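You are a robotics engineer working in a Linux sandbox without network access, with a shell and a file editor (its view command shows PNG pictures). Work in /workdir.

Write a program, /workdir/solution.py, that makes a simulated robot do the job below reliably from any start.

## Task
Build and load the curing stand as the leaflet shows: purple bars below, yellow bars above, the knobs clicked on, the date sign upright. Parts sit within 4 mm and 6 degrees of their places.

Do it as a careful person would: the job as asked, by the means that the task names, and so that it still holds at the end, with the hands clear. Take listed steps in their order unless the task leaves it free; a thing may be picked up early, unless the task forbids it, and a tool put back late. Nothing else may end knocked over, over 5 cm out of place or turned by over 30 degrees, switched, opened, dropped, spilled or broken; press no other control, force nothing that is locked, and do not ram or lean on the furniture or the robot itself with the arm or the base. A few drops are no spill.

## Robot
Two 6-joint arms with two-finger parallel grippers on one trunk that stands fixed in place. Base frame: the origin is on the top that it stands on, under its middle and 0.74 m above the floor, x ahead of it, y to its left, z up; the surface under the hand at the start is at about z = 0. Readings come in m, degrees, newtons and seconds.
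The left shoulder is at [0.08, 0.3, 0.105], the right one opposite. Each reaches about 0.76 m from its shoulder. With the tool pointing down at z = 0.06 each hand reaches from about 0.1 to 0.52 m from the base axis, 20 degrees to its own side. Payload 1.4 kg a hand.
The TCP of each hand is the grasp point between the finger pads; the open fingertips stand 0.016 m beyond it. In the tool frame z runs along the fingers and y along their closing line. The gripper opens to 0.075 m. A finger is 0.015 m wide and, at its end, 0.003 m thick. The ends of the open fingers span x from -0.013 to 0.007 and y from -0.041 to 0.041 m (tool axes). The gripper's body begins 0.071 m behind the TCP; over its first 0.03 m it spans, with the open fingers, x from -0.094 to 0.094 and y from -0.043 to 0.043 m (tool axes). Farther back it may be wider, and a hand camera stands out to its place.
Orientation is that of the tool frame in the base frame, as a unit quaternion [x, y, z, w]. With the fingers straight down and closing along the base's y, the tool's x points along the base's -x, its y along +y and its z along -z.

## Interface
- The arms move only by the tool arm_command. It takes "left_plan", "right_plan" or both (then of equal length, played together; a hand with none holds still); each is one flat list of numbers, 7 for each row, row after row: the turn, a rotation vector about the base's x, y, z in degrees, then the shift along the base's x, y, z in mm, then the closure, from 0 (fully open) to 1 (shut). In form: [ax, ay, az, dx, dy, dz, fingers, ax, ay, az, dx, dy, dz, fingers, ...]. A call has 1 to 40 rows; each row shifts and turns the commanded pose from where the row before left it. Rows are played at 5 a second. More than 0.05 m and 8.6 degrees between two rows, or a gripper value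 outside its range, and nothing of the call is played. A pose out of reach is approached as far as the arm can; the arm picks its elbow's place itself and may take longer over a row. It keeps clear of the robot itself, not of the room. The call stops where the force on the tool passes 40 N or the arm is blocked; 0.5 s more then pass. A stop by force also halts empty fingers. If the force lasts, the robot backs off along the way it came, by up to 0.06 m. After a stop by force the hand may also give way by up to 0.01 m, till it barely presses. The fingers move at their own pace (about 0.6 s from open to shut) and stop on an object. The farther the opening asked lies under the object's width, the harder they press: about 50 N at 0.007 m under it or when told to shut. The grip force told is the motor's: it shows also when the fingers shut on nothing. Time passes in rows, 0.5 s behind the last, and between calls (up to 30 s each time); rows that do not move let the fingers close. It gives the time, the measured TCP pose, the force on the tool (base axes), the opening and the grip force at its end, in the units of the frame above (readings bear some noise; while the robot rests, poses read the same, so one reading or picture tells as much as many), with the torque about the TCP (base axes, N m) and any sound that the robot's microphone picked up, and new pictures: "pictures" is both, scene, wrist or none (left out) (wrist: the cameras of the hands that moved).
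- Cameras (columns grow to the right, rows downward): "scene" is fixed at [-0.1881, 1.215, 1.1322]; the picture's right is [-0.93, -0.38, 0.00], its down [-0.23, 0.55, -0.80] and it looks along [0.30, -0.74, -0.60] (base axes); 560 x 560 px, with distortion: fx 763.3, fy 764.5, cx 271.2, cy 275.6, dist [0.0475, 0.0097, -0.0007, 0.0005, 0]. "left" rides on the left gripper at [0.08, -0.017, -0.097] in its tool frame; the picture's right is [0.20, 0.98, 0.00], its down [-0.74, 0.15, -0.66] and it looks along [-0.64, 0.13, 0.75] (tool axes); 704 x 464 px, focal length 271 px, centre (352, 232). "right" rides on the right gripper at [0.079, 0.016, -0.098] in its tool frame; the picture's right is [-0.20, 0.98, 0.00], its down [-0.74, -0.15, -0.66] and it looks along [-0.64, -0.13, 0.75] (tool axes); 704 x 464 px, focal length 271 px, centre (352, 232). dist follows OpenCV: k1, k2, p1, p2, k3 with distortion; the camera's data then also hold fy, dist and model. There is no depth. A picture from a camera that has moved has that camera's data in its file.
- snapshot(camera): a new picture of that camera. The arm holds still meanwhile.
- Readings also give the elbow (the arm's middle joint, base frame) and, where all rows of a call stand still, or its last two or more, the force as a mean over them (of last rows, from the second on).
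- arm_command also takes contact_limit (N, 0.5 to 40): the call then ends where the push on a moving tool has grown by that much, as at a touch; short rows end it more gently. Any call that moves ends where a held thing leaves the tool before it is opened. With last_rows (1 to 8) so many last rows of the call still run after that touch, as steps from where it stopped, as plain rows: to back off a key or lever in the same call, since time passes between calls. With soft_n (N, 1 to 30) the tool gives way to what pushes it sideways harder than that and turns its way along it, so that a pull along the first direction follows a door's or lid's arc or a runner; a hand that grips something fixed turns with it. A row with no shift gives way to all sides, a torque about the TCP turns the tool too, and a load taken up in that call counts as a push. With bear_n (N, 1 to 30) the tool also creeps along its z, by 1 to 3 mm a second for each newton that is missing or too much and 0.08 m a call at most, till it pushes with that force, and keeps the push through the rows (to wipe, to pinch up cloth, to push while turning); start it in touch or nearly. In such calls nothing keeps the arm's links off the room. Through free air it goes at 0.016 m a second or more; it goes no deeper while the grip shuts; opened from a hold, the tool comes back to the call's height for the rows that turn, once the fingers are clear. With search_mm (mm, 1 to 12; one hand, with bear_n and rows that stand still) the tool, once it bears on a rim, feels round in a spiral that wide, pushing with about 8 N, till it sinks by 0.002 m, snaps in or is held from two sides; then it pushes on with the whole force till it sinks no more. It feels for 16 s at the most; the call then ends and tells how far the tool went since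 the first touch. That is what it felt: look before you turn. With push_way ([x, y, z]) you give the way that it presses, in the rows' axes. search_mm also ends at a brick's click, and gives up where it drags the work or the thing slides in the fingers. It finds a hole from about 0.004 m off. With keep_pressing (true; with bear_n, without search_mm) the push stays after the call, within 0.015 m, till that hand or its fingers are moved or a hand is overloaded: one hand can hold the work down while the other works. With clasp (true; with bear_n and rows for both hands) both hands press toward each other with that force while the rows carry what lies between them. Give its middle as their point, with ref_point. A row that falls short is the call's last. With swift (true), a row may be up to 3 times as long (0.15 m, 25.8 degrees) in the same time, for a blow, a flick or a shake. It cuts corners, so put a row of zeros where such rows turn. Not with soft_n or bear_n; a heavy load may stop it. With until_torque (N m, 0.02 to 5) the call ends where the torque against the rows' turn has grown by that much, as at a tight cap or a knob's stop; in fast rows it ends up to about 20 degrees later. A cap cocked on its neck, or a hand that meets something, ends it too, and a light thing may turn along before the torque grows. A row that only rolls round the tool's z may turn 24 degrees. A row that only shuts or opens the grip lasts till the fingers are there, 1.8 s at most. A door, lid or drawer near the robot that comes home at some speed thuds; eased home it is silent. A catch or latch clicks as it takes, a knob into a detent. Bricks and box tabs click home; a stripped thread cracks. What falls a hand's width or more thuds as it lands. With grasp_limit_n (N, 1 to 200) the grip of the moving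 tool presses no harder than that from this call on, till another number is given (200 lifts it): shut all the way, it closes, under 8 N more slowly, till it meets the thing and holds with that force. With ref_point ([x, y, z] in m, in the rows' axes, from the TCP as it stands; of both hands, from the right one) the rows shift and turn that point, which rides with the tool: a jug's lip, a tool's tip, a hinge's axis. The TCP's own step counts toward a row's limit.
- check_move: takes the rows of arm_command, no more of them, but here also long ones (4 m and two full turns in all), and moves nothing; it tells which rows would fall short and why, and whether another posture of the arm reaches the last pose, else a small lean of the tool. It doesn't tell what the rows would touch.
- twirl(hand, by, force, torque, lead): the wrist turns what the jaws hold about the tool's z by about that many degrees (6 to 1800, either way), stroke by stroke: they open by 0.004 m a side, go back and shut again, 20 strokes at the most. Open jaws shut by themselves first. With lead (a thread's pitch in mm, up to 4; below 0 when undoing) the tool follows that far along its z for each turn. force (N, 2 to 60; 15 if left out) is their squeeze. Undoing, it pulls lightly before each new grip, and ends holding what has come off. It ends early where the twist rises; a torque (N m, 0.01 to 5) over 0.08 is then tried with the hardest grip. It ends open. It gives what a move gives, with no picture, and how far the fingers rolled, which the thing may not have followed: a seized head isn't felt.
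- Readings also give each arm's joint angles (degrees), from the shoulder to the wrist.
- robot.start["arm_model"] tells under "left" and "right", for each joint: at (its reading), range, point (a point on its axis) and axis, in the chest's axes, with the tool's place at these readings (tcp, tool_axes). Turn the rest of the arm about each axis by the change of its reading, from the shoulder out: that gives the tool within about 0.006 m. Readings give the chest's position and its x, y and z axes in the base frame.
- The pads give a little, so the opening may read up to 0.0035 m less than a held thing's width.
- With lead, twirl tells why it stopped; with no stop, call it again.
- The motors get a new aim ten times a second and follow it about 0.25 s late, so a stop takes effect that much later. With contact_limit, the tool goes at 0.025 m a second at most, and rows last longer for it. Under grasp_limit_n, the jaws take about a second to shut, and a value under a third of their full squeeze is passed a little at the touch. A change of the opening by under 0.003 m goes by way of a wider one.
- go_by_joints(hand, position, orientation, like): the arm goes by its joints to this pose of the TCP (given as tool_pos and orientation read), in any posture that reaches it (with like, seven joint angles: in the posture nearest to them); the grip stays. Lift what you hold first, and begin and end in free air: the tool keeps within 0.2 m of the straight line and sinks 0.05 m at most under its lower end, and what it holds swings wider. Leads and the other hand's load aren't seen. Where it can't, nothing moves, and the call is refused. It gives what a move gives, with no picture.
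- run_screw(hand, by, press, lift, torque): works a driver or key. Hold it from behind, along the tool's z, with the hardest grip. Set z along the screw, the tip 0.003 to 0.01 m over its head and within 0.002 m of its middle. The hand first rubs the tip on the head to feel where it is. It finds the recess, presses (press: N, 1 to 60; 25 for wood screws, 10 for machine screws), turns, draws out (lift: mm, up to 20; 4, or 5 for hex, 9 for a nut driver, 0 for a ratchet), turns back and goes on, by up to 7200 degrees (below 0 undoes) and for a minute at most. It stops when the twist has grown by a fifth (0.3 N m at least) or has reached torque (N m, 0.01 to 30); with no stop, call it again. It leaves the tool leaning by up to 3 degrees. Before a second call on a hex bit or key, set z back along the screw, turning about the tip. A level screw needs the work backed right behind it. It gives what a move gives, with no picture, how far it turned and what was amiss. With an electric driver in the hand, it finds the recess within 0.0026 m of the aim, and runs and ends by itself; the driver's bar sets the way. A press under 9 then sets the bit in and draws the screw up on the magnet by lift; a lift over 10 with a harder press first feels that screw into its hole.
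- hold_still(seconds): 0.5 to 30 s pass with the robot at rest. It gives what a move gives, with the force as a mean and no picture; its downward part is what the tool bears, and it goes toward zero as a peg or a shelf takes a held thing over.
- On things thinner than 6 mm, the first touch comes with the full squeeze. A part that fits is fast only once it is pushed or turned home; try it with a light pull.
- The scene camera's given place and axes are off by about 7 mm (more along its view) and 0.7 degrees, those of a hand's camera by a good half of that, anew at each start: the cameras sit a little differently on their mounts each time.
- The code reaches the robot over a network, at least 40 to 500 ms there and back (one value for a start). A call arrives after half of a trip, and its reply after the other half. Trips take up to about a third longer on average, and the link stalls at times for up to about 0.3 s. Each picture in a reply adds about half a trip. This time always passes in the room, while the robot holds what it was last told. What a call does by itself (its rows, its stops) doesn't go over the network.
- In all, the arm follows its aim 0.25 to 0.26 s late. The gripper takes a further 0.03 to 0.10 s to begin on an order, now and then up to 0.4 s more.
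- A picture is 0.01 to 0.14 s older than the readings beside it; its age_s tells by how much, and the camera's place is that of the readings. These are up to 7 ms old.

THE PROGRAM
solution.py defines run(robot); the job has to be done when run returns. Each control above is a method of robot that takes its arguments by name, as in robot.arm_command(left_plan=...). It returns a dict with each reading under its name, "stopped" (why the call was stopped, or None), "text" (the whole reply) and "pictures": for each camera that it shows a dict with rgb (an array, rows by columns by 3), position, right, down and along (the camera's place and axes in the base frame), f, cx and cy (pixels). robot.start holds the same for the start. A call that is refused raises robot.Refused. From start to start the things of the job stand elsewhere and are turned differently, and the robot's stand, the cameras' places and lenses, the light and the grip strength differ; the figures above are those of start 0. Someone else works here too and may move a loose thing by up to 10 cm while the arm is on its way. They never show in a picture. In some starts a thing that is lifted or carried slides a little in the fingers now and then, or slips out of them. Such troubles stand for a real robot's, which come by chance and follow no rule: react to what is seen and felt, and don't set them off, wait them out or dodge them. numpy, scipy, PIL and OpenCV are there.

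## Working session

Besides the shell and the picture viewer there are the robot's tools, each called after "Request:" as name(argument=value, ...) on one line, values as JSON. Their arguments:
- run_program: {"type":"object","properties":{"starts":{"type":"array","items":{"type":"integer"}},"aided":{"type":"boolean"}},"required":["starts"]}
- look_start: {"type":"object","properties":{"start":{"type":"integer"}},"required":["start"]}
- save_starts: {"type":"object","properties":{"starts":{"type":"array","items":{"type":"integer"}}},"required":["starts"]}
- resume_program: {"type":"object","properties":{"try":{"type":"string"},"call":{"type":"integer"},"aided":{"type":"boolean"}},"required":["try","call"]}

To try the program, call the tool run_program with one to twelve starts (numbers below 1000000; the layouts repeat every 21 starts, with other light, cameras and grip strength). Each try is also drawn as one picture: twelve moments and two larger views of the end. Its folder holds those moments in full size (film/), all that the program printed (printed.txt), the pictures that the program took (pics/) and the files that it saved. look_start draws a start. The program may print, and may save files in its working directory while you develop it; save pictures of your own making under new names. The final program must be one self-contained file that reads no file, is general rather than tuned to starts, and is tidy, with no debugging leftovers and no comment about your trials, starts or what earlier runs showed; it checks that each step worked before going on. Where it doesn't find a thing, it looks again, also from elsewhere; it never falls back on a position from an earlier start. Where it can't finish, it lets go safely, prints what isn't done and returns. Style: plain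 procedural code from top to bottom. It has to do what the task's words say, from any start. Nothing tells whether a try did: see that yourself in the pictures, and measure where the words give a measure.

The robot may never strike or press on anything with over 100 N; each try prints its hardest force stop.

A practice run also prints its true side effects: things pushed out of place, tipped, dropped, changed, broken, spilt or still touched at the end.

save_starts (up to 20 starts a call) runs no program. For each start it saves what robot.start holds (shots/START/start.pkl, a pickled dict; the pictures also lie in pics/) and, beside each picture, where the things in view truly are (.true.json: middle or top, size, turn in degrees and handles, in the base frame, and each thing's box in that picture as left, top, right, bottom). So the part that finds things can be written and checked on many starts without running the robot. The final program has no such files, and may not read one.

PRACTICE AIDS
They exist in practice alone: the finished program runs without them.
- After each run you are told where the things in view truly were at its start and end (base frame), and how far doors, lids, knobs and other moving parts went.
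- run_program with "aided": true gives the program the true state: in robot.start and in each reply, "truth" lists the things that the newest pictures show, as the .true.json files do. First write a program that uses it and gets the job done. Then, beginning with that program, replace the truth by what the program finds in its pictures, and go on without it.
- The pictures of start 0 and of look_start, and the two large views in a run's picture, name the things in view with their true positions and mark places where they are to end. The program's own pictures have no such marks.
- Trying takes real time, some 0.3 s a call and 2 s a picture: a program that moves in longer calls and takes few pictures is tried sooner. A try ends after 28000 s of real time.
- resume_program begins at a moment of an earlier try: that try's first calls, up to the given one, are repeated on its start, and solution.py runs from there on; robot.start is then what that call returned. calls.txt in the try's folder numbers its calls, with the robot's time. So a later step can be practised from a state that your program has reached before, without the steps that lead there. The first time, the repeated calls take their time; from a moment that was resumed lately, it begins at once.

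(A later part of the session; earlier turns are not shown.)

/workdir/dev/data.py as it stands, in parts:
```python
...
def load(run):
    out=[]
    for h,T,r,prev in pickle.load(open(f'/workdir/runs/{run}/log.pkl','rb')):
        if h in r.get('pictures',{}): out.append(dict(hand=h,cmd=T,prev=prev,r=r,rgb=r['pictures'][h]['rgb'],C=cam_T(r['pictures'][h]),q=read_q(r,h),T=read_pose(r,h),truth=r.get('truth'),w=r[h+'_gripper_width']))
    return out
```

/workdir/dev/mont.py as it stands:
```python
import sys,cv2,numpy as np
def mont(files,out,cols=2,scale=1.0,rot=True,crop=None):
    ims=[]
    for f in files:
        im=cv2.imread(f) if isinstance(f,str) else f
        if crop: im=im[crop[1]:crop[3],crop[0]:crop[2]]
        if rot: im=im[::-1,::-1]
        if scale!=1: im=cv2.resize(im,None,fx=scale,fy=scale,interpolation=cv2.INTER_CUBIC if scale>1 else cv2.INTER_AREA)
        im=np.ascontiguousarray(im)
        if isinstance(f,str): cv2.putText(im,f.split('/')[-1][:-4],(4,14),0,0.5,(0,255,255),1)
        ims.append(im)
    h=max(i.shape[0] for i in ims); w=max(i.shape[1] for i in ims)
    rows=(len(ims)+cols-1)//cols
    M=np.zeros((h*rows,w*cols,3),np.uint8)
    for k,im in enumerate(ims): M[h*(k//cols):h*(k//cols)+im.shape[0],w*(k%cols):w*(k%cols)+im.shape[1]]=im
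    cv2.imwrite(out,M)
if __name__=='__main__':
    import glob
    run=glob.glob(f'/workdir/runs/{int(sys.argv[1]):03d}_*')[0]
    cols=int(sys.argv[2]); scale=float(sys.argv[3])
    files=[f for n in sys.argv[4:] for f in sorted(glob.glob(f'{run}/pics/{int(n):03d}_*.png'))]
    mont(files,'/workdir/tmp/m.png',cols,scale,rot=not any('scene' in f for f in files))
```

```bash
cd /workdir; cat dev/t_load.py dev/hook.py dev/lg.py dev/ed.py dev/build.py dev/la.py dev/tmp_a.py; ls runs
```

```text
from lg import *
import s9_work as W
from s9_work import *
out=[]
for run in (runs(16)+runs(18))[int(sys.argv[1])::2]:
    L=log(run); first=None
    for n in pics(L):
        h=list(L[n][2]['pictures'])[0]; ld=L[n][3][0][h].get('load')
        if not ld or ld['kind']=='knob' or 'place' in ld: continue
        view=view_at(L,n); thing=[t for t in THINGS if 'taken' in t and np.array_equal(t['taken'],ld['taken'])][0]
        if not -0.0045<view['width']-thing['width']<0.002: continue
        back = inv(view["tool"]); others = [dict(other, T=back @ other["T"]) for other in without(thing)]
        in_hand, down = dict(view, tool=np.eye(4), C=back @ view["C"]), -back[:3, Z] * [1, 0, 1]
        sigma = np.r_[np.radians([0.4, 2.5, 0.4]), 0.0012, 0.0005, 0.0012]
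        mid=np.r_[np.vstack(SHAPES[thing['kind']]['solids']).max(0)/2+np.vstack(SHAPES[thing['kind']]['solids']).min(0)/2,1]
        tr=L[n][2].get('truth') or []
        if not tr: continue
        c=(view['tool']@thing['taken']@mid)[:3]; t=min(tr,key=lambda t:np.linalg.norm(t['centre']-c))
        if np.linalg.norm(t['centre']-c)>.04: continue
        rows=[]
        for drop in np.arange(5)*.005:
            for s in (1,3):
                x=dict(thing,T=shift(*(drop*down))@thing['taken']); fit([in_hand],x,s*sigma,others)
                rows.append(np.r_[drop,s,x['match'],x['shown'],(x['T']@mid-thing['taken']@mid)[:3],np.degrees(step_between(thing['taken'],x['T'])[1])])
        out.append((run[-11:],n,thing['kind'],(back@np.r_[t['centre'],1]-thing['taken']@mid)[:3],down,np.array(rows),thing['home'][0][:3,3] if 'home' in thing else np.zeros(3)))
pickle.dump(out,open('../tmp/load%s.pk'%sys.argv[1],'wb'))


# ======== development only
import pickle as _pk, time as _tm, os as _os, traceback as _tb
np.set_printoptions(precision=2, suppress=True, linewidth=200)
class _Logged:
    def __init__(s, robot, n=0):
        s._r, s.n, s.start, s.Refused = robot, n, robot.start, robot.Refused
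        s.f = open('log.pk', 'wb'); s._put('start', {}, robot.start)
    def _put(s, name, kw, r):
        q = dict(r)
        if q.get('pictures'):
            q['pictures'] = {k: dict(p, rgb=cv2.imencode('.png', np.asarray(p['rgb']))[1]) for k, p in q['pictures'].items()}
        state = (dict((h, dict(a)) for h, a in ARMS.items()), [dict(t) for t in THINGS]) if q.get('pictures') else None
        _pk.dump((s.n, name, kw, q, state), s.f); s.f.flush()
    def __getattr__(s, name):
        def call(**kw):
            if s.n > 1150: raise KeyError('call cap')
            try: r = getattr(s._r, name)(**kw)
            except s.Refused as e: print('REFUSED', name, e); raise
            s.n += 1; s._put(name, kw, r); CALL[0] = s.n
            if r.get('truth'): TRUTH[:] = r['truth']
            if r.get('heard') and r['heard'] != 'snap': print('  [%d] heard: %s' % (s.n, r['heard']))
            if r.get('stopped'): print('  [%d] stopped: %s' % (s.n, r['stopped']))
            return r
        return call
CALL = [0]; TRUTH = []
def truth(thing):
    if not TRUTH: return ''
    c = apply(thing['T'], np.vstack(SHAPES[thing['kind']]['solids'])); c = (c.min(0) + c.max(0)) / 2
    t = min(TRUTH, key=lambda t: np.linalg.norm(t['centre'] - c))
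    return 'TRUE %s %s yaw %s tilt %s' % (t['name'].split()[-1], np.array(t['centre']) * 1e3, t['yaw'], t['tilt'])
def dbg(*a): print('[%d]' % CALL[0], *a)
def checkpoint(): _pk.dump((ARMS, THINGS, CLUTTER.astype(np.float32), CALIBRATION, LITTER.astype(np.float32), STRUCK, LAST_SEEN), open('cp%03d.pk' % CALL[0], 'wb'))
def restore(robot):
    run_, n = open('/workdir/dev/resume.txt').read().split()
    a, t, c, cal, lit, st, ls = _pk.load(open('/workdir/runs/%s/cp%03d.pk' % (run_, int(n)), 'rb'))
    for h in a: a[h].setdefault('aim', joints_of(h, a[h]['command'], True)); a[h].setdefault('load', None)
    ARMS.update(a); THINGS[:] = t; CLUTTER[:] = c; CALIBRATION[:] = cal; LITTER[:] = lit; STRUCK.update(st); LAST_SEEN.update(ls); robot.n = CALL[0] = int(n)
_run = run
def run(robot):
    t0 = _tm.time(); robot = _Logged(robot)
    try:
        if robot.start['t'] > 1: restore(robot); go_on(robot)
        else: _run(robot)
    except Exception: print(_tb.format_exc())
    print(' ' * 2400 + 'real %.0f s, cpu %.0f s' % (_tm.time() - t0, _tm.process_time()))
from ld import *
from s6_plan import *
def runs(n): return sorted(glob.glob('/workdir/runs/%03d_*'%n))
def log(run):
    if isinstance(run,int): run=runs(run)[0]
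    elif '/' not in run: run='/workdir/runs/'+run
    out={}
    with open(run+'/log.pk','rb') as f:
        while True:
            try: n,name,kw,r,state=pickle.load(f)
            except EOFError: break
            out[n]=(name,kw,r,state)
    return out
def view_at(L,n,hand=None):
    name,kw,r,state=L[n]; hand=hand or list(r['pictures'])[0]
    r=dict(r,pictures={k:dict(p,rgb=cv2.imdecode(p['rgb'],1)) for k,p in r['pictures'].items()})
    ARMS.update(state[0]); THINGS[:]=state[1]
    return make_view(r,hand)
def pics(L): return [n for n in L if L[n][2].get('pictures') and L[n][0]!='start']
def commands(L,h):
    T=told_tool(L[min(L)][2],h); out={}
    for n in L:
        for row in np.reshape(L[n][1].get(h+'_plan',[]),(-1,7)): T=moved(T,np.r_[np.radians(row[:3]),row[3:6]/1e3])
        out[n]=T
    return out
def torque(r,h):
    q=told_joints(r,h); A=tool_of(h,q,True); J=np.array([step_between(A,B) for B in tool_of(h,q+.01*np.eye(6),True)])/np.radians(.01)
    return J@np.r_[r[h+'_ft_torque'],r[h+'_ft_force']]
def P(n):
    import glob; return glob.glob('/workdir/src/s%s_*.py'%n)[0]
def sub(n,a,b,new):
    p=P(n); s=open(p).read(); assert s.count(a)==1,(p,a,s.count(a)); i=s.index(a); j=s.index(b,i) if b else len(s); open(p,'w').write(s[:i]+new+s[j:])
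def rep(n,a,new):
    p=P(n); s=open(p).read(); assert s.count(a)==1,(p,a,s.count(a)); open(p,'w').write(s.replace(a,new))
import sys,glob,re
extra=[a for a in sys.argv[1:] if a.endswith('.py')]
text=''
for f in sorted(glob.glob('/workdir/src/s*.py'))+extra:
    s=re.sub(r'^from s\d\w*_\w+ import \*\n','',open(f).read(),flags=re.M)
    if 'final' in sys.argv: s=re.sub(r'^ *(dbg|checkpoint)\(.*\n','',s,flags=re.M)
    text+=s
if 'final' not in sys.argv: text+=open('/workdir/dev/hook.py').read()
open('/workdir/solution.py','w').write(text); compile(text,'s','exec'); print(text.count('\n'),'lines')
# offline replay of look_again on logged views: la.py RUN CALL [lost-kind]
from lg import *
import s8_survey as S
from s8_survey import *
import time
S.dbg=print; S.truth=lambda t:''
def again(run,n,lost=None):
    L=log(run); P=[k for k in pics(L) if n-48<k<=n]
    V=[view_at(L,k) for k in P]; V=[v for v in V if v['C'][2,3]>.25 and v['width']<.002]
    for t in THINGS:
        if 'place' in t: t['on']='base'
        elif t['kind']=='post': t['on']='rack'
        elif t['kind']=='sign': t['on']='holder'
    LAST_SEEN.clear()
    for t in list(THINGS):
        if t['kind']==lost and 'place' not in t and t['T'][2,3]>.08: lose(t)
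    if lost and lost[0]=='-':
        t=[t for t in THINGS if t['kind']==lost[1:]][-1]; print('removed',t['T'][:3,3]*1e3); lose(t)
    if lost and lost[0]=='+':
        t=the(lost[1:]); print('moved',t['T'][:3,3]*1e3); move_along(t,moved(t['T'],np.r_[0,0,.4,.06,.07,0])@inv(t['T']))
    it=iter(V); k=[0]
    def clearance(*a): k[0]+=1; return 1 if k[0]<=len(V) else 0
    S.clearance=clearance; S.travel=S.park=lambda *a:None; S.look=lambda *a:next(it)
    t=time.time(); look_again(None); print(run,n,len(V),'views','%.0fs'%(time.time()-t),{k:missing(k) for k in WANTED if missing(k)},flush=True)
    return V
if __name__=='__main__':
    for a in sys.argv[1:]:
        a=a.split(','); V=again(a[0],int(a[1]),*a[2:])
from lg import *
import s6_plan as S, time
from s8_survey import *
def load_cp(run,n):
    a,t,c,cal,lit,st,ls=pickle.load(open('/workdir/runs/%s/cp%03d.pk'%(run,n),'rb'))
    ARMS.update(a); THINGS[:]=t; CLUTTER[:]=c; LITTER[:]=lit; STRUCK.update(st); LAST_SEEN.clear(); LAST_SEEN.update(ls)
if __name__=='__main__':
    load_cp('018_start82',470)
    m=plan_move('sign',0); h=m['hand']; print(m['grip'])
    load=dict(kind='sign',grip=inv(PARTS['sign']['grips'][m['grip']]))
    ends=joints_of(h,np.array([backed(m['take'],.03),up(m['put'],.03)])); print(ends)
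    ob=obstacles(h,m['thing'])
    for z in (0,.01,.02,.03,.05,.07,.09,.12,.15):
        q=joints_of(h,up(m['put'],z)); print(z,q.round(),'%.1f body %.1f'%(clearance(h,q,.003,ob,load)*1e3,body_gap(h,q,.003,load)*1e3))
    for i in range(4):
        t=time.time(); p=find_path(h,*ends,.003,ob,load); print(None if p is None else (len(p),clearance(h,p,.003,ob,load).min()),time.time()-t)
002_start1
003_start2
004_start2
005_start13
005_start14
005_start16
005_start6
006_start2
007_start21
007_start22
007_start24
007_start25
007_start26
007_start29
007_start32
008_start37
009_start37
010_start37
011_start37
012_start37
013_start44
013_start53
013_start55
014_start44
015_start43
015_start44
015_start45
015_start51
015_start53
015_start55
015_start60
016_start43
016_start47
016_start48
016_start49
016_start50
016_start51
016_start53
016_start54
016_start55
017_start44
018_start64
018_start66
018_start70
018_start73
018_start74
018_start76
018_start77
018_start78
018_start79
018_start82
```

```bash
cd /workdir/dev; export OMP_NUM_THREADS=1 OPENBLAS_NUM_THREADS=1; cat > t_load2.py <<'E'
import pickle, numpy as np
np.set_printoptions(precision=2,suppress=True,linewidth=200)
D=pickle.load(open('../tmp/load0.pk','rb'))+pickle.load(open('../tmp/load1.pk','rb'))
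print(len(D))
# per (run, home) group: the first view's truth offset is the baseline
groups={}
for d in D: groups.setdefault((d[0],d[2],tuple(d[6].round(4))),[]).append(d)
rows=[]
for k,g in groups.items():
    for d in g:
        run,n,kind,tr,down,R,home=d
        rows.append((run,n,kind,tr@down,R,down))
def old(R):
    t=[]
    for i in range(5):
        c,f=R[2*i],R[2*i+1]; t.append(f if f[2]>c[2]+.08 else c)
    return t[int(np.argmax([x[2]+.06*(i==0) for i,x in enumerate(t)]))]
def new(R,pen=8,far=False,b=.03):
    C=R[::2]; s=C[:,2]*np.minimum(1,C[:,3]/C[0,3])-pen*C[:,0]-b*(C[:,0]>0)
    return C[s.argmax()]
for kind in ('purple','yellow','post','deck','sign','base'):
    r=[x for x in rows if x[2]==kind]
    if not r: continue
    tr=np.array([x[3] for x in r])*1e3
    print(kind,len(r),'true slide pct',np.percentile(tr,[0,5,25,50,75,95,100]))
for name,f in (('old',old),('new8',new),('new4',lambda R:new(R,4)),('new0',lambda R:new(R,0,b=.06)),('none',lambda R:R[0])):
    e=np.array([f(x[4])[4:7]@x[5]-x[3] for x in rows])*1e3
    print(name,'n>5',(np.abs(e)>5).sum(),'over',(e>5).sum(),'under',(e<-5).sum(),'n>8',(np.abs(e)>8).sum(),np.std(e))
print()
for x in rows:
    o,n=old(x[4]),new(x[4],4)
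    eo,en=o[4:7]@x[5],n[4:7]@x[5]
    if abs(eo-x[3])>.005 or abs(en-x[3])>.005 or abs(x[3])>.005:
        print(x[0],x[1],x[2],'true %.1f old %.1f new %.1f'%(x[3]*1e3,eo*1e3,en*1e3),' | '.join('%.2f/%d@%.0f'%(r[2],r[3],r[4:7]@x[5]*1e3) for r in x[4][::2]))
E
python t_load2.py
```

```text
603
purple 174 true slide pct [-2.1  -1.39 -0.76 -0.22  0.43  5.56  6.84]
yellow 175 true slide pct [-1.76 -0.92  0.11  0.68  1.91  6.47  7.53]
post 162 true slide pct [-2.68 -0.7  -0.01  0.49  0.86  1.51  2.01]
deck 41 true slide pct [-0.75 -0.26  0.12  0.56  1.04  4.51 14.5 ]
sign 49 true slide pct [-1.92 -1.58 -0.93 -0.4   0.29  2.74  4.64]
base 2 true slide pct [0.95 0.96 1.04 1.13 1.22 1.29 1.31]
old n>5 9 over 3 under 6 n>8 2 1.5438326786318386
new8 n>5 7 over 1 under 6 n>8 0 1.1954503062803468
new4 n>5 8 over 2 under 6 n>8 1 1.3224868967985712
new0 n>5 8 over 2 under 6 n>8 2 1.448307337084409
none n>5 9 over 0 under 9 n>8 1 1.3440335577270337

016_start43 408 yellow true 7.5 old 6.4 new 6.4 0.61/99@2 | 0.79/101@6 | 0.82/100@6 | 0.65/105@13 | 0.64/108@20
016_start48 214 purple true 5.8 old 6.1 new 5.8 0.66/91@5 | 0.72/91@6 | 0.74/86@6 | 0.59/72@13 | 0.54/70@20
016_start55 107 purple true 5.2 old 4.1 new 4.4 0.61/96@2 | 0.75/96@4 | 0.74/97@5 | 0.39/105@15 | 0.51/106@19
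016_start55 113 purple true 6.7 old 5.7 new 5.9 0.52/98@2 | 0.77/100@6 | 0.75/101@6 | 0.61/77@13 | 0.60/74@19
018_start66 96 purple true 5.3 old 3.0 new 3.0 0.80/98@3 | 0.77/67@6 | 0.77/67@6 | 0.64/68@15 | 0.63/66@21
018_start66 99 purple true 5.9 old 10.1 new 2.8 0.75/98@3 | 0.81/84@6 | 0.78/85@8 | 0.70/86@13 | 0.68/89@18
018_start73 86 purple true 5.4 old 2.9 new 2.9 0.83/83@3 | 0.87/82@5 | 0.81/83@7 | 0.72/85@14 | 0.72/87@19
018_start82 519 sign true -0.0 old -3.4 new 5.5 0.57/55@1 | 0.72/55@6 | 0.75/53@10 | 0.80/52@15 | 0.65/29@20
018_start82 633 sign true 4.0 old 17.5 new 17.5 0.46/55@-0 | 0.61/57@4 | 0.61/60@9 | 0.34/42@15 | 0.69/62@17
016_start47 80 purple true 5.9 old 4.7 new 4.7 0.78/86@5 | 0.80/85@5 | 0.80/84@5 | 0.59/73@15 | 0.56/72@20
016_start47 83 purple true 6.5 old 4.2 new 4.2 0.80/95@4 | 0.81/95@5 | 0.80/95@6 | 0.58/102@15 | 0.55/106@19
016_start47 132 purple true 5.8 old 5.0 new 5.3 0.61/96@3 | 0.74/97@5 | 0.75/97@6 | 0.52/105@15 | 0.48/108@19
016_start47 303 deck true 6.3 old 5.5 new 5.5 0.92/398@5 | 0.91/398@6 | 0.84/405@7 | 0.50/426@13 | 0.33/447@19
016_start47 477 yellow true 7.1 old 5.1 new 5.2 0.61/97@0 | 0.79/99@5 | 0.79/100@6 | 0.61/81@15 | 0.56/78@20
018_start64 283 deck true 14.5 old 14.6 new 14.5 0.44/390@2 | 0.49/415@6 | 0.95/432@15 | 0.95/432@15 | 0.95/432@15
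018_start70 433 yellow true 6.7 old 5.9 new 5.8 0.65/98@3 | 0.77/90@6 | 0.77/90@6 | 0.63/72@14 | 0.50/72@20
018_start70 518 yellow true 5.2 old 4.3 new 4.3 0.80/98@4 | 0.80/98@4 | 0.65/80@10 | 0.60/75@14 | 0.53/72@20
018_start74 211 purple true 6.7 old 1.8 new 1.8 0.77/100@2 | 0.81/86@5 | 0.81/87@7 | 0.62/88@13 | 0.54/91@19
018_start74 215 purple true 6.4 old 1.6 new 1.6 0.78/100@2 | 0.82/87@6 | 0.82/87@7 | 0.67/74@15 | 0.62/73@20
018_start74 220 purple true 6.8 old 3.6 new 3.6 0.81/86@4 | 0.79/81@5 | 0.78/70@7 | 0.66/70@15 | 0.62/68@19
018_start74 568 yellow true 6.5 old 1.4 new 1.4 0.92/96@1 | 0.90/96@2 | 0.70/80@8 | 0.54/71@16 | 0.47/68@20
018_start74 573 yellow true 6.6 old 1.3 new 1.3 0.89/96@1 | 0.93/95@2 | 0.73/77@8 | 0.51/65@15 | 0.46/61@20
018_start74 576 yellow true 6.6 old 1.8 new 1.8 0.94/96@2 | 0.94/96@2 | 0.72/97@6 | 0.56/104@14 | 0.47/108@19
018_start74 580 yellow true 6.5 old 1.4 new 1.4 0.89/94@1 | 0.86/96@2 | 0.72/86@7 | 0.56/75@15 | 0.52/72@19
018_start74 584 yellow true 5.8 old 1.4 new 1.4 0.94/96@1 | 0.92/95@2 | 0.71/78@7 | 0.48/66@15 | 0.44/61@20
018_start74 587 yellow true 5.7 old 1.8 new 1.8 0.94/96@2 | 0.96/96@2 | 0.63/101@10 | 0.60/104@15 | 0.53/107@19
018_start74 591 yellow true 6.4 old 1.4 new 1.4 0.89/95@1 | 0.90/96@2 | 0.68/83@8 | 0.54/77@15 | 0.52/72@20
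018_start74 593 yellow true 6.4 old 1.4 new 1.4 0.89/96@1 | 0.88/95@2 | 0.81/80@6 | 0.50/66@15 | 0.47/62@20
018_start74 596 yellow true 6.5 old 1.8 new 1.8 0.91/96@2 | 0.92/96@2 | 0.62/100@9 | 0.53/104@14 | 0.42/108@20
018_start74 600 yellow true 6.2 old 1.4 new 1.4 0.86/95@1 | 0.89/96@2 | 0.70/87@8 | 0.53/77@15 | 0.48/72@19
018_start74 604 yellow true 6.6 old 1.4 new 1.4 0.91/96@1 | 0.92/95@2 | 0.74/78@8 | 0.48/66@15 | 0.47/61@19
018_start74 607 yellow true 6.5 old 1.8 new 1.8 0.95/96@2 | 0.95/96@2 | 0.66/100@10 | 0.58/103@15 | 0.68/105@17
018_start74 610 yellow true 6.3 old 1.4 new 1.4 0.86/95@1 | 0.85/96@2 | 0.63/88@7 | 0.51/73@15 | 0.48/72@20
018_start74 613 yellow true 6.1 old 1.4 new 1.4 0.87/96@1 | 0.87/86@2 | 0.69/70@8 | 0.47/62@15 | 0.41/57@20
018_start74 616 yellow true 6.2 old 1.9 new 1.9 0.94/96@2 | 0.94/96@2 | 0.69/101@11 | 0.58/104@15 | 0.70/105@17
018_start74 620 yellow true 6.3 old 1.5 new 1.5 0.90/95@2 | 0.91/96@2 | 0.67/88@8 | 0.53/75@15 | 0.51/74@19
018_start74 624 yellow true 6.3 old 1.4 new 1.4 0.89/96@1 | 0.88/95@2 | 0.69/67@8 | 0.46/62@15 | 0.47/59@19
018_start74 630 yellow true 5.6 old 1.6 new 1.6 0.97/96@2 | 0.97/96@2 | 0.53/99@8 | 0.47/106@16 | 0.47/109@20
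018_start74 674 yellow true 5.3 old 1.8 new 1.8 0.98/96@2 | 0.98/96@2 | 0.54/99@8 | 0.44/105@15 | 0.47/108@19
018_start74 772 sign true -0.6 old 7.0 new -0.0 0.62/54@-0 | 0.58/55@3 | 0.52/32@9 | 0.51/32@15 | 0.49/31@18
018_start77 572 yellow true 5.0 old 3.1 new 3.1 0.72/98@3 | 0.73/98@4 | 0.61/102@9 | 0.63/104@14 | 0.52/108@20
018_start77 609 yellow true 1.5 old 18.4 new 0.3 0.68/93@0 | 0.67/92@1 | 0.62/86@10 | 0.62/73@16 | 0.73/70@20
```

```bash
cd /workdir/runs/018_start74; grep -n "" printed.txt | awk -F'[][]' '$2>=545 && $2<=700' | cut -c1-210 | head -90
```

```text
305:[548]   stand deck 0.94 279 [-0.26 -0.24 -0.19] [-0.02  0.01  0.12] doubt [0.08 0.05 0.08]
306:[548]   check 0.76 123 [-0.06  0.34  0.97] [-0.19  0.05 -0.12] doubt [0.2  0.04 0.15] TRUE bar [238. 344. 150.] yaw -14.0 tilt 0
307:[548] yellow left grip 63 place 0 8.5 [0.58 0.14 0.03]
308:[552]   target open 75 0.97 134 [ 1.32  1.82 -0.11] [-0.03  0.02 -0.28] doubt [0.16 0.15 0.15] TRUE bar [574. 139.  30.] yaw -121.0 tilt 0
309:[557]   settle 3 [ 0.38 -0.31  0.92] [-0.17 -0.07 -0.13] droop [-0.03 -0.43  0.4  -0.03  0.1   0.24] q [ 28.  50.  55.  56. 124.  54.]
310:[558]   shut 0.0245 [-0.66  1.71 -0.74]
311:[559]   ease 0.0 0.0 [-4.83  0.64 -8.41] [0.11 1.69 0.03] F [-0.7  1.4 -2.3] 
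312:[563]   load 0.89 68 [-0.19 -0.12  0.2 ] [ 0.09  2.62 -0.03] doubt [0.26 0.12 0.82] TRUE bar [260. 436. 190.] yaw 166.0 tilt 4
313:[563]   stand deck 0.93 272 [0.15 0.79 0.16] [0.01 0.02 0.08] doubt [0.17 0.05 0.13]
314:[563]   miss [  2.57  -0.52 -42.05] [-1.2  -3.71 -0.15]
315:[567]   settle 2 [0.26 0.72 0.31] [-0.04 -0.4  -0.01] droop [-0.21 -0.06 -0.46  0.16 -0.61 -0.12] q [-59. -21. 115.  74.  50. -70.]
316:[568]   load 0.92 96 [ 2.14 -0.33 -0.07] [0.29 1.84 0.28] doubt [0.13 0.09 0.15] TRUE bar [260. 436. 155.] yaw 166.0 tilt 4
317:[568]   stand deck 0.91 259 [ 0.49 -0.32  0.19] [-0.    0.07  0.03] doubt [0.13 0.05 0.09]
318:[568]   miss [ 2.85  0.04 -8.87] [0.09 0.43 0.39]
319:[571]   settle 2 [-0.08  0.12  0.17] [ 0.05 -0.13 -0.  ] droop [-0.16 -0.23 -0.53 -0.14 -0.83 -0.15] q [-58. -21. 114.  74.  51. -68.]
320:[572]   ease 0.0 2.0 [ 3.38 -0.52  6.04] [ 0.35 -1.52 -0.02] F [-0.9  0.3  0.5] 
321:[573]   load 0.88 96 [ 1.99 -0.39  0.07] [0.33 1.75 0.45] doubt [0.13 0.09 0.15] TRUE bar [267. 436. 152.] yaw 166.0 tilt 3
322:[576]   load 0.94 96 [ 2.15 -0.25  0.49] [0.15 2.49 0.3 ] doubt [0.16 0.09 0.18] TRUE bar [266. 435. 190.] yaw 166.0 tilt 3
323:[576]   stand deck 0.93 238 [ 0.49  0.1  -0.31] [ 0.01 -0.01 -0.45] doubt [0.18 0.05 0.13]
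324:[576]   miss [ -2.61   1.67 -43.89] [-0.52  0.87 -0.48]
325:[579]   settle 1 [ 0.54 -0.55  0.28] [-0.02  0.06 -0.09] droop [-0.42 -0.17 -0.62  0.19 -0.98 -0.48] q [-59. -21. 114.  74.  49. -69.]
326:[580]   load 0.89 94 [ 2.01 -0.22  0.05] [0.24 1.62 0.14] doubt [0.13 0.09 0.14] TRUE bar [263. 436. 157.] yaw 166.0 tilt 4
327:[580]   stand deck 0.93 263 [ 0.34 -0.03  0.18] [-0.03  0.05  0.04] doubt [0.13 0.05 0.09]
328:[580]   miss [  0.95  -0.37 -11.03] [0.4  0.9  0.04]
329:[581]   settle 0 [-0.2   0.16 -0.55] [-0.21  0.15  0.04] droop [-0.42 -0.17 -0.62  0.19 -0.98 -0.48] q [-58. -21. 114.  74.  51. -68.]
330:[583]   ease 0.0 3.0 [ 2.43 -1.73  6.49] [ 0.19 -1.39 -0.13] F [-1.5 -0.3  1.9] 
331:[584]   load 0.93 96 [ 2.11 -0.33 -0.09] [0.24 2.01 0.29] doubt [0.13 0.09 0.15] TRUE bar [268. 434. 153.] yaw 166.0 tilt 3
332:[587]   load 0.94 96 [ 2.24 -0.22  0.4 ] [0.18 2.53 0.23] doubt [0.14 0.09 0.17] TRUE bar [267. 433. 191.] yaw 166.0 tilt 3
333:[587]   stand deck 0.92 240 [ 0.02  0.39 -0.27] [ 0.01 -0.04 -0.23] doubt [0.19 0.05 0.13]
334:[587]   miss [ -2.31   3.41 -44.11] [-0.43  0.51 -0.29]
335:[590]   settle 1 [0.13 0.06 0.13] [ 0.03 -0.12 -0.07] droop [-0.42 -0.18 -0.52  0.25 -0.95 -0.43] q [-59. -21. 114.  74.  50. -69.]
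336:[591]   load 0.88 94 [ 2.01 -0.21  0.02] [0.2  1.62 0.15] doubt [0.13 0.09 0.15] TRUE bar [264. 436. 157.] yaw 166.0 tilt 4
337:[591]   stand deck 0.93 267 [ 0.35 -0.37  0.19] [-0.02  0.05  0.07] doubt [0.13 0.05 0.09]
338:[591]   miss [  0.44  -0.17 -11.11] [0.26 0.84 0.07]
339:[592]   ease 0.0 4.0 [ 3.7  -0.94  5.99] [ 0.12 -1.75 -0.1 ] F [-3.5  1.2  2.9] 
340:[593]   load 0.89 96 [ 2.02 -0.36  0.04] [0.33 1.8  0.36] doubt [0.13 0.09 0.15] TRUE bar [269. 435. 152.] yaw 166.0 tilt 3
341:[596]   load 0.91 96 [ 2.17 -0.24  0.51] [0.12 2.46 0.25] doubt [0.15 0.09 0.18] TRUE bar [267. 433. 189.] yaw 165.0 tilt 3
342:[596]   stand deck 0.93 245 [-0.29  0.96  0.08] [ 0.02 -0.04  0.13] doubt [0.18 0.05 0.12]
343:[596]   miss [ -2.6    3.12 -42.57] [-0.37  0.47  0.19]
344:[599]   settle 1 [-0.34 -0.04 -0.32] [-0.02 -0.03  0.11] droop [-0.35 -0.05 -0.66  0.27 -0.98 -0.36] q [-59. -20. 114.  74.  50. -69.]
345:[600]   load 0.88 96 [ 2.06 -0.19  0.38] [0.14 1.96 0.19] doubt [0.13 0.09 0.16] TRUE bar [264. 437. 158.] yaw 166.0 tilt 4
346:[600]   stand deck 0.94 263 [ 0.93 -0.65 -0.13] [-0.01  0.04 -0.1 ] doubt [0.13 0.05 0.08]
347:[600]   miss [  0.76  -0.81 -11.62] [ 0.14  0.49 -0.03]
348:[601]   settle 0 [0.05 0.8  0.26] [ 0.18 -0.06  0.  ] droop [-0.35 -0.05 -0.66  0.27 -0.98 -0.36] q [-58. -20. 114.  74.  50. -68.]
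349:[603]   ease 0.0 3.0 [ 2.01 -1.48  6.02] [ 0.26 -1.58 -0.14] F [-1.6 -0.2  1. ] 
350:[604]   load 0.91 96 [ 2.24 -0.29 -0.12] [0.2  2.21 0.23] doubt [0.13 0.09 0.15] TRUE bar [268. 434. 152.] yaw 165.0 tilt 3
351:[607]   load 0.95 96 [ 2.47 -0.22  0.13] [ 0.11  2.59 -0.01] doubt [0.14 0.09 0.16] TRUE bar [267. 432. 191.] yaw 165.0 tilt 3
352:[607]   stand deck 0.93 238 [-0.93  0.43  0.06] [ 0.03 -0.03 -0.14] doubt [0.18 0.05 0.13]
353:[607]   miss [ -1.75   4.26 -44.72] [-0.16  0.66  0.01]
354:[609]   settle 0 [-0.19  0.47 -0.53] [ 0.15 -0.14 -0.07] droop [-0.35 -0.05 -0.66  0.27 -0.98 -0.36] q [-59. -20. 114.  74.  50. -69.]
355:[610]   load 0.83 96 [ 2.08 -0.13  0.94] [0.18 2.43 0.1 ] doubt [0.14 0.09 0.17] TRUE bar [265. 436. 158.] yaw 165.0 tilt 4
356:[610]   stand deck 0.92 267 [ 0.72 -0.31  0.15] [-0.03  0.02  0.22] doubt [0.12 0.05 0.08]
357:[610]   miss [ -0.53   0.36 -11.08] [0.16 0.14 0.28]
358:[612]   ease 0.0 5.0 [ 2.7  -2.53  4.95] [-0.16 -1.39 -0.1 ] F [-2.  -0.7  1.4] 
359:[613]   load 0.87 96 [ 1.73 -0.28  0.22] [0.26 2.17 0.24] doubt [0.12 0.09 0.15] TRUE bar [268. 434. 152.] yaw 166.0 tilt 2
360:[616]   load 0.93 96 [ 2.52 -0.25  0.14] [0.08 2.55 0.1 ] doubt [0.15 0.09 0.17] TRUE bar [267. 432. 192.] yaw 166.0 tilt 2
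361:[616]   stand deck 0.93 236 [-0.6   0.12 -0.2 ] [ 0.02 -0.03 -0.2 ] doubt [0.18 0.05 0.13]
362:[616]   miss [ -1.19   4.56 -45.43] [ 0.16  1.15 -0.11]
363:[619]   settle 1 [ 0.35  0.47 -0.51] [0.08 0.   0.02] droop [-0.39 -0.02 -0.72  0.2  -0.99 -0.45] q [-59. -21. 114.  74.  49. -69.]
364:[620]   load 0.88 95 [ 2.28 -0.2  -0.19] [0.09 2.08 0.14] doubt [0.13 0.09 0.15] TRUE bar [265. 435. 158.] yaw 165.0 tilt 4
365:[620]   stand deck 0.92 272 [0.73 0.36 0.1 ] [-0.02  0.02  0.25] doubt [0.12 0.05 0.08]
366:[620]   miss [  0.82   0.89 -11.87] [0.16 0.49 0.31]
367:[621]   settle 0 [ 0.4  -0.03 -0.7 ] [-0.04 -0.07 -0.  ] droop [-0.39 -0.02 -0.72  0.2  -0.99 -0.45] q [-58. -20. 113.  74.  50. -68.]
368:[623]   ease 0.0 4.0 [ 1.92 -2.54  5.81] [-0.22 -1.38 -0.18] F [-1.1  0.3  1.1] 
369:[624]   load 0.88 95 [ 2.14 -0.26 -0.06] [0.2  2.11 0.15] doubt [0.13 0.09 0.16] TRUE bar [268. 434. 152.] yaw 166.0 tilt 3
371:[630]   load 0.97 96 [ 2.43 -0.33  0.08] [0.21 2.6  0.17] doubt [0.12 0.08 0.14] TRUE bar [582. 129.  64.] yaw -146.0 tilt 6
372:[630]   miss [  2.82   4.07 -38.44] [ 0.66 -2.42  0.73]
373:[635]   settle 3 [-0.52  0.34 -1.48] [ 0.16  0.04 -0.15] droop [-0.09 -0.57  1.5  -0.37 -0.27 -0.23] q [ 28.  49.  57.  54. 126.  54.]
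374:[636]   load 0.98 96 [ 2.49 -0.38  0.05] [0.22 2.61 0.21] doubt [0.13 0.08 0.15] TRUE bar [586. 132.  33.] yaw -145.0 tilt 4
375:[636]   miss [-0.51  0.42 -6.42] [ 0.08  0.1  -0.  ]
376:[637]   ease 0.0 0.0 [1.9  0.01 5.39] [ 0.34 -0.99 -0.07] F [ 0.7 -0.5  1.3] 
377:[638]   load 0.98 96 [ 2.42 -0.37  0.13] [0.25 2.59 0.2 ] doubt [0.13 0.09 0.15] TRUE bar [588. 132.  32.] yaw -145.0 tilt 2
378:[641]   load 0.96 96 [ 2.32 -0.27  0.2 ] [0.23 2.61 0.08] doubt [0.13 0.09 0.14] TRUE bar [585. 131.  65.] yaw -146.0 tilt 4
379:[641]   miss [  0.62   0.99 -38.79] [-0.82 -0.79  0.16]
380:[646]   settle 3 [ 1.04 -0.57 -1.24] [-0.13 -0.31 -0.01] droop [-0.08 -0.65  1.87 -0.11 -0.73 -0.01] q [ 28.  49.  57.  55. 126.  54.]
381:[647]   load 0.98 96 [ 2.38 -0.34  0.2 ] [0.27 2.59 0.16] doubt [0.13 0.09 0.15] TRUE bar [584. 133.  33.] yaw -145.0 tilt 3
382:[647]   miss [ 1.12 -0.52 -6.08] [-0.16 -0.3   0.08]
383:[650]   settle 2 [-0.4   0.25 -0.76] [ 0.27  0.2  -0.06] droop [-0.17 -0.57  1.93 -0.12 -0.85 -0.09] q [ 28.  49.  57.  54. 126.  54.]
384:[651]   ease 0.0 0.0 [1.45 0.76 5.7 ] [ 0.21 -0.69  0.18] F [ 0.1 -0.9  3.1] 
385:[652]   load 0.98 96 [ 2.39 -0.37  0.2 ] [0.22 2.63 0.19] doubt [0.12 0.08 0.14] TRUE bar [587. 132.  32.] yaw -145.0 tilt 3
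386:[655]   load 0.94 96 [ 2.25 -0.33  0.3 ] [0.21 2.6  0.2 ] doubt [0.12 0.08 0.14] TRUE bar [582. 132.  60.] yaw -146.0 tilt 5
387:[655]   miss [  3.17  -0.08 -33.49] [-0.66 -1.92  0.45]
388:[658]   settle 1 [-0.54 -0.03 -0.18] [-0.1   0.16  0.06] droop [-0.06 -0.74  2.28 -0.15 -0.79 -0.15] q [ 28.  49.  58.  54. 127.  54.]
389:[659]   load 0.98 96 [ 2.38 -0.37  0.22] [0.22 2.66 0.21] doubt [0.12 0.08 0.14] TRUE bar [586. 132.  32.] yaw -145.0 tilt 3
390:[659]   miss [-0.5   0.1  -5.47] [-0.07  0.12  0.07]
391:[660]   ease 0.0 0.0 [2.79 0.65 4.76] [ 0.21 -0.87  0.15] F [-1.9  0.4  2.2] 
392:[661]   load 0.98 96 [ 2.34 -0.36  0.26] [0.24 2.64 0.19] doubt [0.12 0.08 0.14] TRUE bar [588. 132.  32.] yaw -145.0 tilt 2
393:[664]   load 0.95 96 [ 2.21 -0.35  0.37] [0.22 2.67 0.22] doubt [0.12 0.08 0.14] TRUE bar [583. 132.  60.] yaw -146.0 tilt 4
394:[664]   miss [  1.71  -0.19 -33.52] [-0.79 -1.5   0.22]
395:[667]   settle 1 [-0.8   0.12  0.38] [-0.06  0.37 -0.13] droop [ 0.   -0.9   2.51  0.18 -0.77 -0.08] q [ 28.  49.  58.  53. 127.  54.]
```

```bash
cd /workdir/dev; cat ld.py; cat kv.py; cd ../runs/018_start74; grep -n "" printed.txt | awk -F'[][]' '$2>=667 && $2<=800' | cut -c1-200 | head -70
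```

```text
import sys,pickle,glob; sys.path.insert(0,'/workdir/src')
import numpy as np
np.set_printoptions(precision=2,suppress=True,linewidth=200)
def replies(run):
    return [(h,r) for h,T,r,prev in pickle.load(open(f'/workdir/runs/{run}/log.pkl','rb')) if h in r.get('pictures',{})]
SURV=['006_start2']+sorted(f.split('/')[-1] for f in glob.glob('/workdir/runs/007_*') if glob.glob(f+'/log.pkl'))
import cv2
def init(R):
    import s1_arm as a, s4_cal as c
    c.CALIBRATION[:]=0
    for hand in a.SIDE:
        r=[r for h,r in R if h==hand][0]
        a.ARMS[hand]=dict(foot=a.FOOT[hand]@a.turn(1,-1),offsets=np.zeros(6),mount=a.inv(a.told_tool(r,hand))@a.told_camera(r['pictures'][hand]))
def draw(v,things,others=None,scale=2,crop=None,extra=()):
    import s3_see as s
    im=cv2.resize(np.clip(v['image'],0,255).astype(np.uint8)[:,:,::-1],None,fx=scale,fy=scale,interpolation=cv2.INTER_CUBIC); U=[]
    for t in things:
        uv=s.seen_edges(v,t,others if others is not None else list(things)+s.hand_parts(v))['uv']; U.append(uv)
        for p in uv: cv2.circle(im,tuple((((p+.5)*scale-.5)*16).astype(int)),10,(255,0,0) if t['kind'] not in('purple',) else (0,255,0),-1,cv2.LINE_AA,4)
    if isinstance(crop,str):
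        a=np.vstack(U); crop=np.r_[np.maximum(a.min(0)-14,0),a.max(0)+14] if len(a) else [0,0,50,50]
    if crop is not None:
        c=(np.array(crop)*scale).astype(int); im=im[c[1]:c[3],c[0]:c[2]]
    return im
def show(ims,cols=2,scale=1):
    from mont import mont
    mont(ims,'/workdir/tmp/m.png',cols,scale)
KIND={'curing stand base':'base','slatted deck':'deck','corner post':'post','new lavender soap bar':'purple','new calendula soap bar':'yellow','date sign':'sign','post knob':'knob'}
def truth_things(R):
    import s1_arm as a
    out={}
    for h,r in R:
        for t in r.get('truth') or []:
            k=KIND[t['name']]; c=t['centre']
            z={'purple':.03,'yellow':.03,'post':.006,'sign':.008}.get(k,0)
            out[(k,round(c[0],2),round(c[1],2))]=dict(kind=k,T=a.shift(c[0],c[1],z)@a.turn(2,t['yaw'])@a.shift(0,0.0145*(k=='base'),0))
    return list(out.values())

def save_cal(run,extra=None):
    import s1_arm as a
    pickle.dump((dict(a.ARMS),None,extra),open(f'/workdir/runs/{run}/cal.pkl','wb'))
def load_cal(run):
    import s1_arm as a
    arms,T,extra=pickle.load(open(f'/workdir/runs/{run}/cal.pkl','rb')); a.ARMS.update(arms)
    return extra
from lg import *
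# kv.py RUN calls... : crops round the TCP with the held thing and the stand drawn
L=log(sys.argv[1]); ims=[]
for n in map(int,sys.argv[2:]):
    v=view_at(L,n); h=v['hand']; load=ARMS[h].get('load')
    uv=project(v,(v['tool']@[0,0,.012,1])[None,:3])[0]
    ts=[dict(load,T=v['tool']@load['grip'])] if load else []
    c=np.r_[np.maximum(uv-[65,55],0),uv+[65,55]]
    ims.append(cv2.putText(cv2.resize(draw(v,ts,scale=4,crop=c),(520,440)).copy(),str(n),(5,25),0,.8,(0,0,255),2) )
from mont import mont
cv2.imwrite('../tmp/m.png',np.vstack([np.hstack((ims+[ims[0]*0]*3)[i:i+3]) for i in range(0,len(ims),3)]))
395:[667]   settle 1 [-0.8   0.12  0.38] [-0.06  0.37 -0.13] droop [ 0.   -0.9   2.51  0.18 -0.77 -0.08] q [ 28.  49.  58.  53. 127.  54.]
396:[668]   load 0.98 96 [ 2.24 -0.31  0.49] [0.31 2.66 0.12] doubt [0.12 0.08 0.14] TRUE bar [586. 132.  32.] yaw -145.0 tilt 3
397:[668]   miss [-0.88 -0.03 -4.74] [ 0.05  0.46 -0.14]
398:[669]   settle 0 [ 0.06  0.55 -0.36] [ 0.11  0.1  -0.05] droop [ 0.   -0.9   2.51  0.18 -0.77 -0.08] q [ 28.  49.  57.  54. 127.  54.]
399:[670]   ease 0.0 0.0 [0.59 0.05 4.74] [ 0.2  -0.75  0.07] F [-1.6  0.4  0.2] 
400:[671]   load 0.98 96 [ 2.23 -0.31  0.52] [0.3  2.71 0.12] doubt [0.12 0.08 0.14] TRUE bar [586. 131.  32.] yaw -145.0 tilt 2
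401:[674]   load 0.98 96 [ 2.18 -0.3   0.56] [0.25 2.71 0.16] doubt [0.12 0.08 0.14] TRUE bar [580. 130.  59.] yaw -146.0 tilt 5
402:[674]   miss [  4.48   1.9  -32.88] [-0.83 -2.44  0.52]
403:[677]   settle 1 [0.56 0.42 0.02] [-0.06 -0.02  0.  ] droop [ 0.05 -0.91  2.56 -0.04 -0.73 -0.07] q [ 28.  49.  58.  54. 127.  54.]
404:[678]   load 0.98 96 [ 2.14 -0.27  0.72] [0.32 2.74 0.08] doubt [0.12 0.08 0.14] TRUE bar [585. 132.  32.] yaw -145.0 tilt 3
405:[678]   miss [ 0.4   0.1  -4.71] [ 0.08 -0.09 -0.02]
406:[679]   ease 0.0 0.0 [ 0.67 -0.19  3.87] [ 0.23 -0.72  0.17] F [-2.2  0.8  0.4] 
407:[680]   ease 3 0.0 [ 0.17 -0.2   1.76] [ 0.4  -0.63 -0.03] F [-1.8  0.   3.1] 
408:[726]   follow base 0.75 0.75 [-0.97 -0.13 -0.01]
409:[726]   follow rack 0.88 0.88 [-3.78  3.89 -0.  ]
410:[726]   follow holder 0.89 0.89 [ 0.98 -0.28 -0.  ]
411:[726] yellow left grip 21 place 0 13.3 [0.59 0.13 0.03]
412:[730]   target open 75 0.96 97 [ 0.18 -0.    0.12] [-0.25 -0.19  0.28] doubt [0.16 0.14 0.08] TRUE bar [587. 131.  30.] yaw -145.0 tilt 0
413:[735]   settle 3 [0.1  0.49 0.43] [ 0.01 -0.04 -0.1 ] droop [ 0.09 -0.36  0.5  -0.41 -0.03 -0.04] q [ 27.  48.  63.  41. 134.  48.]
414:[736]   shut 0.0245 [-0.2   0.31 -0.51]
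415:[737]   ease 0.0 0.0 [-4.13  1.41 -8.57] [ 0.21  1.76 -0.32] F [-3.9  2.3 -1.4] 
416:[741]   load 0.90 93 [-1.26 -0.04  0.59] [-0.02 -0.42  0.11] doubt [0.17 0.05 0.3 ] TRUE bar [262. 439. 192.] yaw 166.0 tilt 1
417:[741]   stand deck 0.92 108 [0.4  0.33 0.25] [-0.05 -0.03 -0.13] doubt [0.2  0.07 0.15]
418:[741]   miss [  1.68  -1.7  -42.74] [-0.15 -0.7  -0.55]
419:[746]   settle 3 [-0.1   0.31 -0.07] [ 0.09 -0.18 -0.07] droop [ 0.16 -0.41 -0.09 -0.32 -0.69  0.3 ] q [-57. -22. 117.  65.  42. -63.]
420:[747]   load 0.89 92 [-0.98  0.05  1.05] [ 0.16  0.38 -0.1 ] doubt [0.16 0.05 0.26] TRUE bar [264. 437. 160.] yaw 166.0 tilt 1
421:[747]   stand deck 0.89 167 [ 0.35  0.05 -0.33] [ 0.07 -0.03 -0.05] doubt [0.14 0.03 0.09]
422:[747]   miss [  0.26   0.27 -10.77] [ 0.23 -1.06 -0.1 ]
423:[748]   ease 0.0 2.0 [0.2  0.25 2.17] [ 0.05 -0.33 -0.07] F [ 0.2 -0.2  0.3] 
424:[749]   ease 3 1.0 [-1.4  -0.33  0.68] [-0.05  0.08  0.25] F [ 0.1 -1.4  3.4] 
425:[753]   stand deck 0.88 75 [-0.38  0.2  -0.15] [-0.02  0.02 -0.17] doubt [0.26 0.08 0.2 ]
426:[753]   check 0.55 104 [-1.62 -0.24  0.7 ] [-0.27 -0.22  0.37] doubt [0.21 0.05 0.08] TRUE bar [263. 437. 150.] yaw 166.0 tilt 0
427:[753] sign left grip 36 place 0 14.5 [0.28 0.71 0.01]
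428:[760]   target open 64 0.91 51 [-2.13  0.58  0.04] [-0.01  0.02  0.9 ] doubt [0.2  0.59 0.38] TRUE sign [280. 708.  31.] yaw -82.0 tilt 0
429:[764]   settle 2 [-0.32  0.04 -0.12] [-0.05  0.11  0.08] droop [-0.08 -0.19  0.12 -0.12 -0.13 -0.01] q [-60.  37.  70.  59. 102.  36.]
430:[765]   shut 0.003 [ 0.32 -0.14  0.13]
431:[766]   ease 0.0 0.0 [ 0.79 -1.9  -0.33] [-0.36  0.07  0.12] F [-2.  -2.6 -1.4] 
432:[769]   load 0.71 54 [-1.16  0.38  0.53] [-0.26 -0.65 -0.03] doubt [0.32 0.1  0.92] TRUE sign [170. 387.  70.] yaw -104.0 tilt 14
433:[769]   stand base 0.93 326 [-2.24 -1.7  -0.35] [-0.    0.05  0.07] doubt [0.08 0.15 0.28]
434:[769]   miss [ -3.4   -2.51 -32.46] [-0.69  0.17 -0.44]
435:[771]   settle 0 [-0.38 -0.01 -0.09] [ 0.23 -0.04 -0.15] droop [0. 0. 0. 0. 0. 0.] q [-50. -47. 146.  60.  86.  27.]
436:[772]   load 0.82 30 [-8.16  1.55  8.72] [ 0.24 -2.34  0.58] doubt [1.51 0.26 1.88] TRUE sign [167. 384.  48.] yaw -105.0 tilt 14
437:[772]   stand base 0.88 305 [ 0.36  0.76 -0.18] [-0.01 -0.    0.13] doubt [0.08 0.16 0.23]
438:[772]   miss [-2.49 -8.2  -5.11] [-1.48  0.66  0.29]
439:[773]   settle 0 [-0.58  0.07 -0.33] [-0.03  0.08  0.09] droop [0. 0. 0. 0. 0. 0.] q [-49. -47. 145.  63.  86.  28.]
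440:[774]   ease 0.0 2.0 [-0.14 -1.54 -0.51] [-0.29  0.11 -0.03] F [-1.2  0.1 -0.5] 
441:[775]   ease 3 1.0 [-1.09 -3.04 -2.06] [-0.5   0.37 -0.03] F [ 0.1 -0.7  4.5] 
442:[778]   ease 0.0 0.0 [ 0.29 -1.32 -0.16] [-0.22  0.1   0.27] F [-1.2  1.  -0.6] 
443:[780]   ease 0.0 0.0 [ 0.79 -0.76 -0.42] [ 0.01 -0.03 -0.12] F [ 0.2  0.7 -0.1] 
444:[781]   upright 0.84 55 [ 1.32  1.87 -1.06] [ 0.44 -9.07  0.3 ] TRUE sign [171. 377.  37.] yaw -105.0 tilt 15
445:[782]   ease 0.0 0.0 [ 0.87 -0.43 -0.34] [-0.02 -0.05  0.04] F [0.2 0.8 0. ] 
446:[784]   settle 1 [0.05 0.41 0.66] [ 0.06 -0.07 -0.37] droop [-0.24  0.01 -0.1   0.06 -0.03 -0.31] q [-53. -49. 149.  59.  80.  27.]
447:[787]   ease 0.0 0.0 [-0.15 -0.23 -0.73] [ 0.1   0.05 -0.09] F [ 0.6 -0.2 -0.4] 
448:[788]   upright 0.84 54 [ 1.39  1.78 -1.69] [ 1.75 -9.51  0.75] TRUE sign [171. 377.  37.] yaw -104.0 tilt 15
449:[789]   ease 0.0 0.0 [-0.43  0.74 -0.91] [-0.11  0.05  0.19] F [-0.7 -0.8 -0.2] 
450:[790]   settle 0 [ 0.32 -0.32  0.68] [ 0.04  0.02 -0.12] droop [-0.24  0.01 -0.1   0.06 -0.03 -0.31] q [-53. -49. 149.  59.  80.  26.]
451:[793]   ease 0.0 0.0 [-0.48 -0.12 -1.04] [0.07 0.03 0.06] F [-1.3 -0.3 -0.1] 
452:[794]   upright 0.81 56 [ 1.05  1.72 -1.09] [ 2.01 -7.07  0.51] TRUE sign [171. 377.  37.] yaw -104.0 tilt 15
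453:[795]   ease 0.0 0.0 [-0.29 -0.79 -0.59] [-0.2  -0.04  0.16] F [0.3 0.5 0.7] 
454:[797]   settle 1 [-0.24  0.12  0.43] [-0.11  0.08 -0.22] droop [-0.37  0.08 -0.25  0.1  -0.14 -0.34] q [-53. -50. 149.  59.  80.  27.]
455:[800]   ease 0.0 0.0 [-0.29  0.19 -0.64] [0.04 0.01 0.22] F [ 0.5 -0.8 -0.5] 
```

```bash
cd /workdir/dev; export OMP_NUM_THREADS=1 OPENBLAS_NUM_THREADS=1; python kv.py 018_start74 563 568 636 741 747 772
```

```text
(no output)
```

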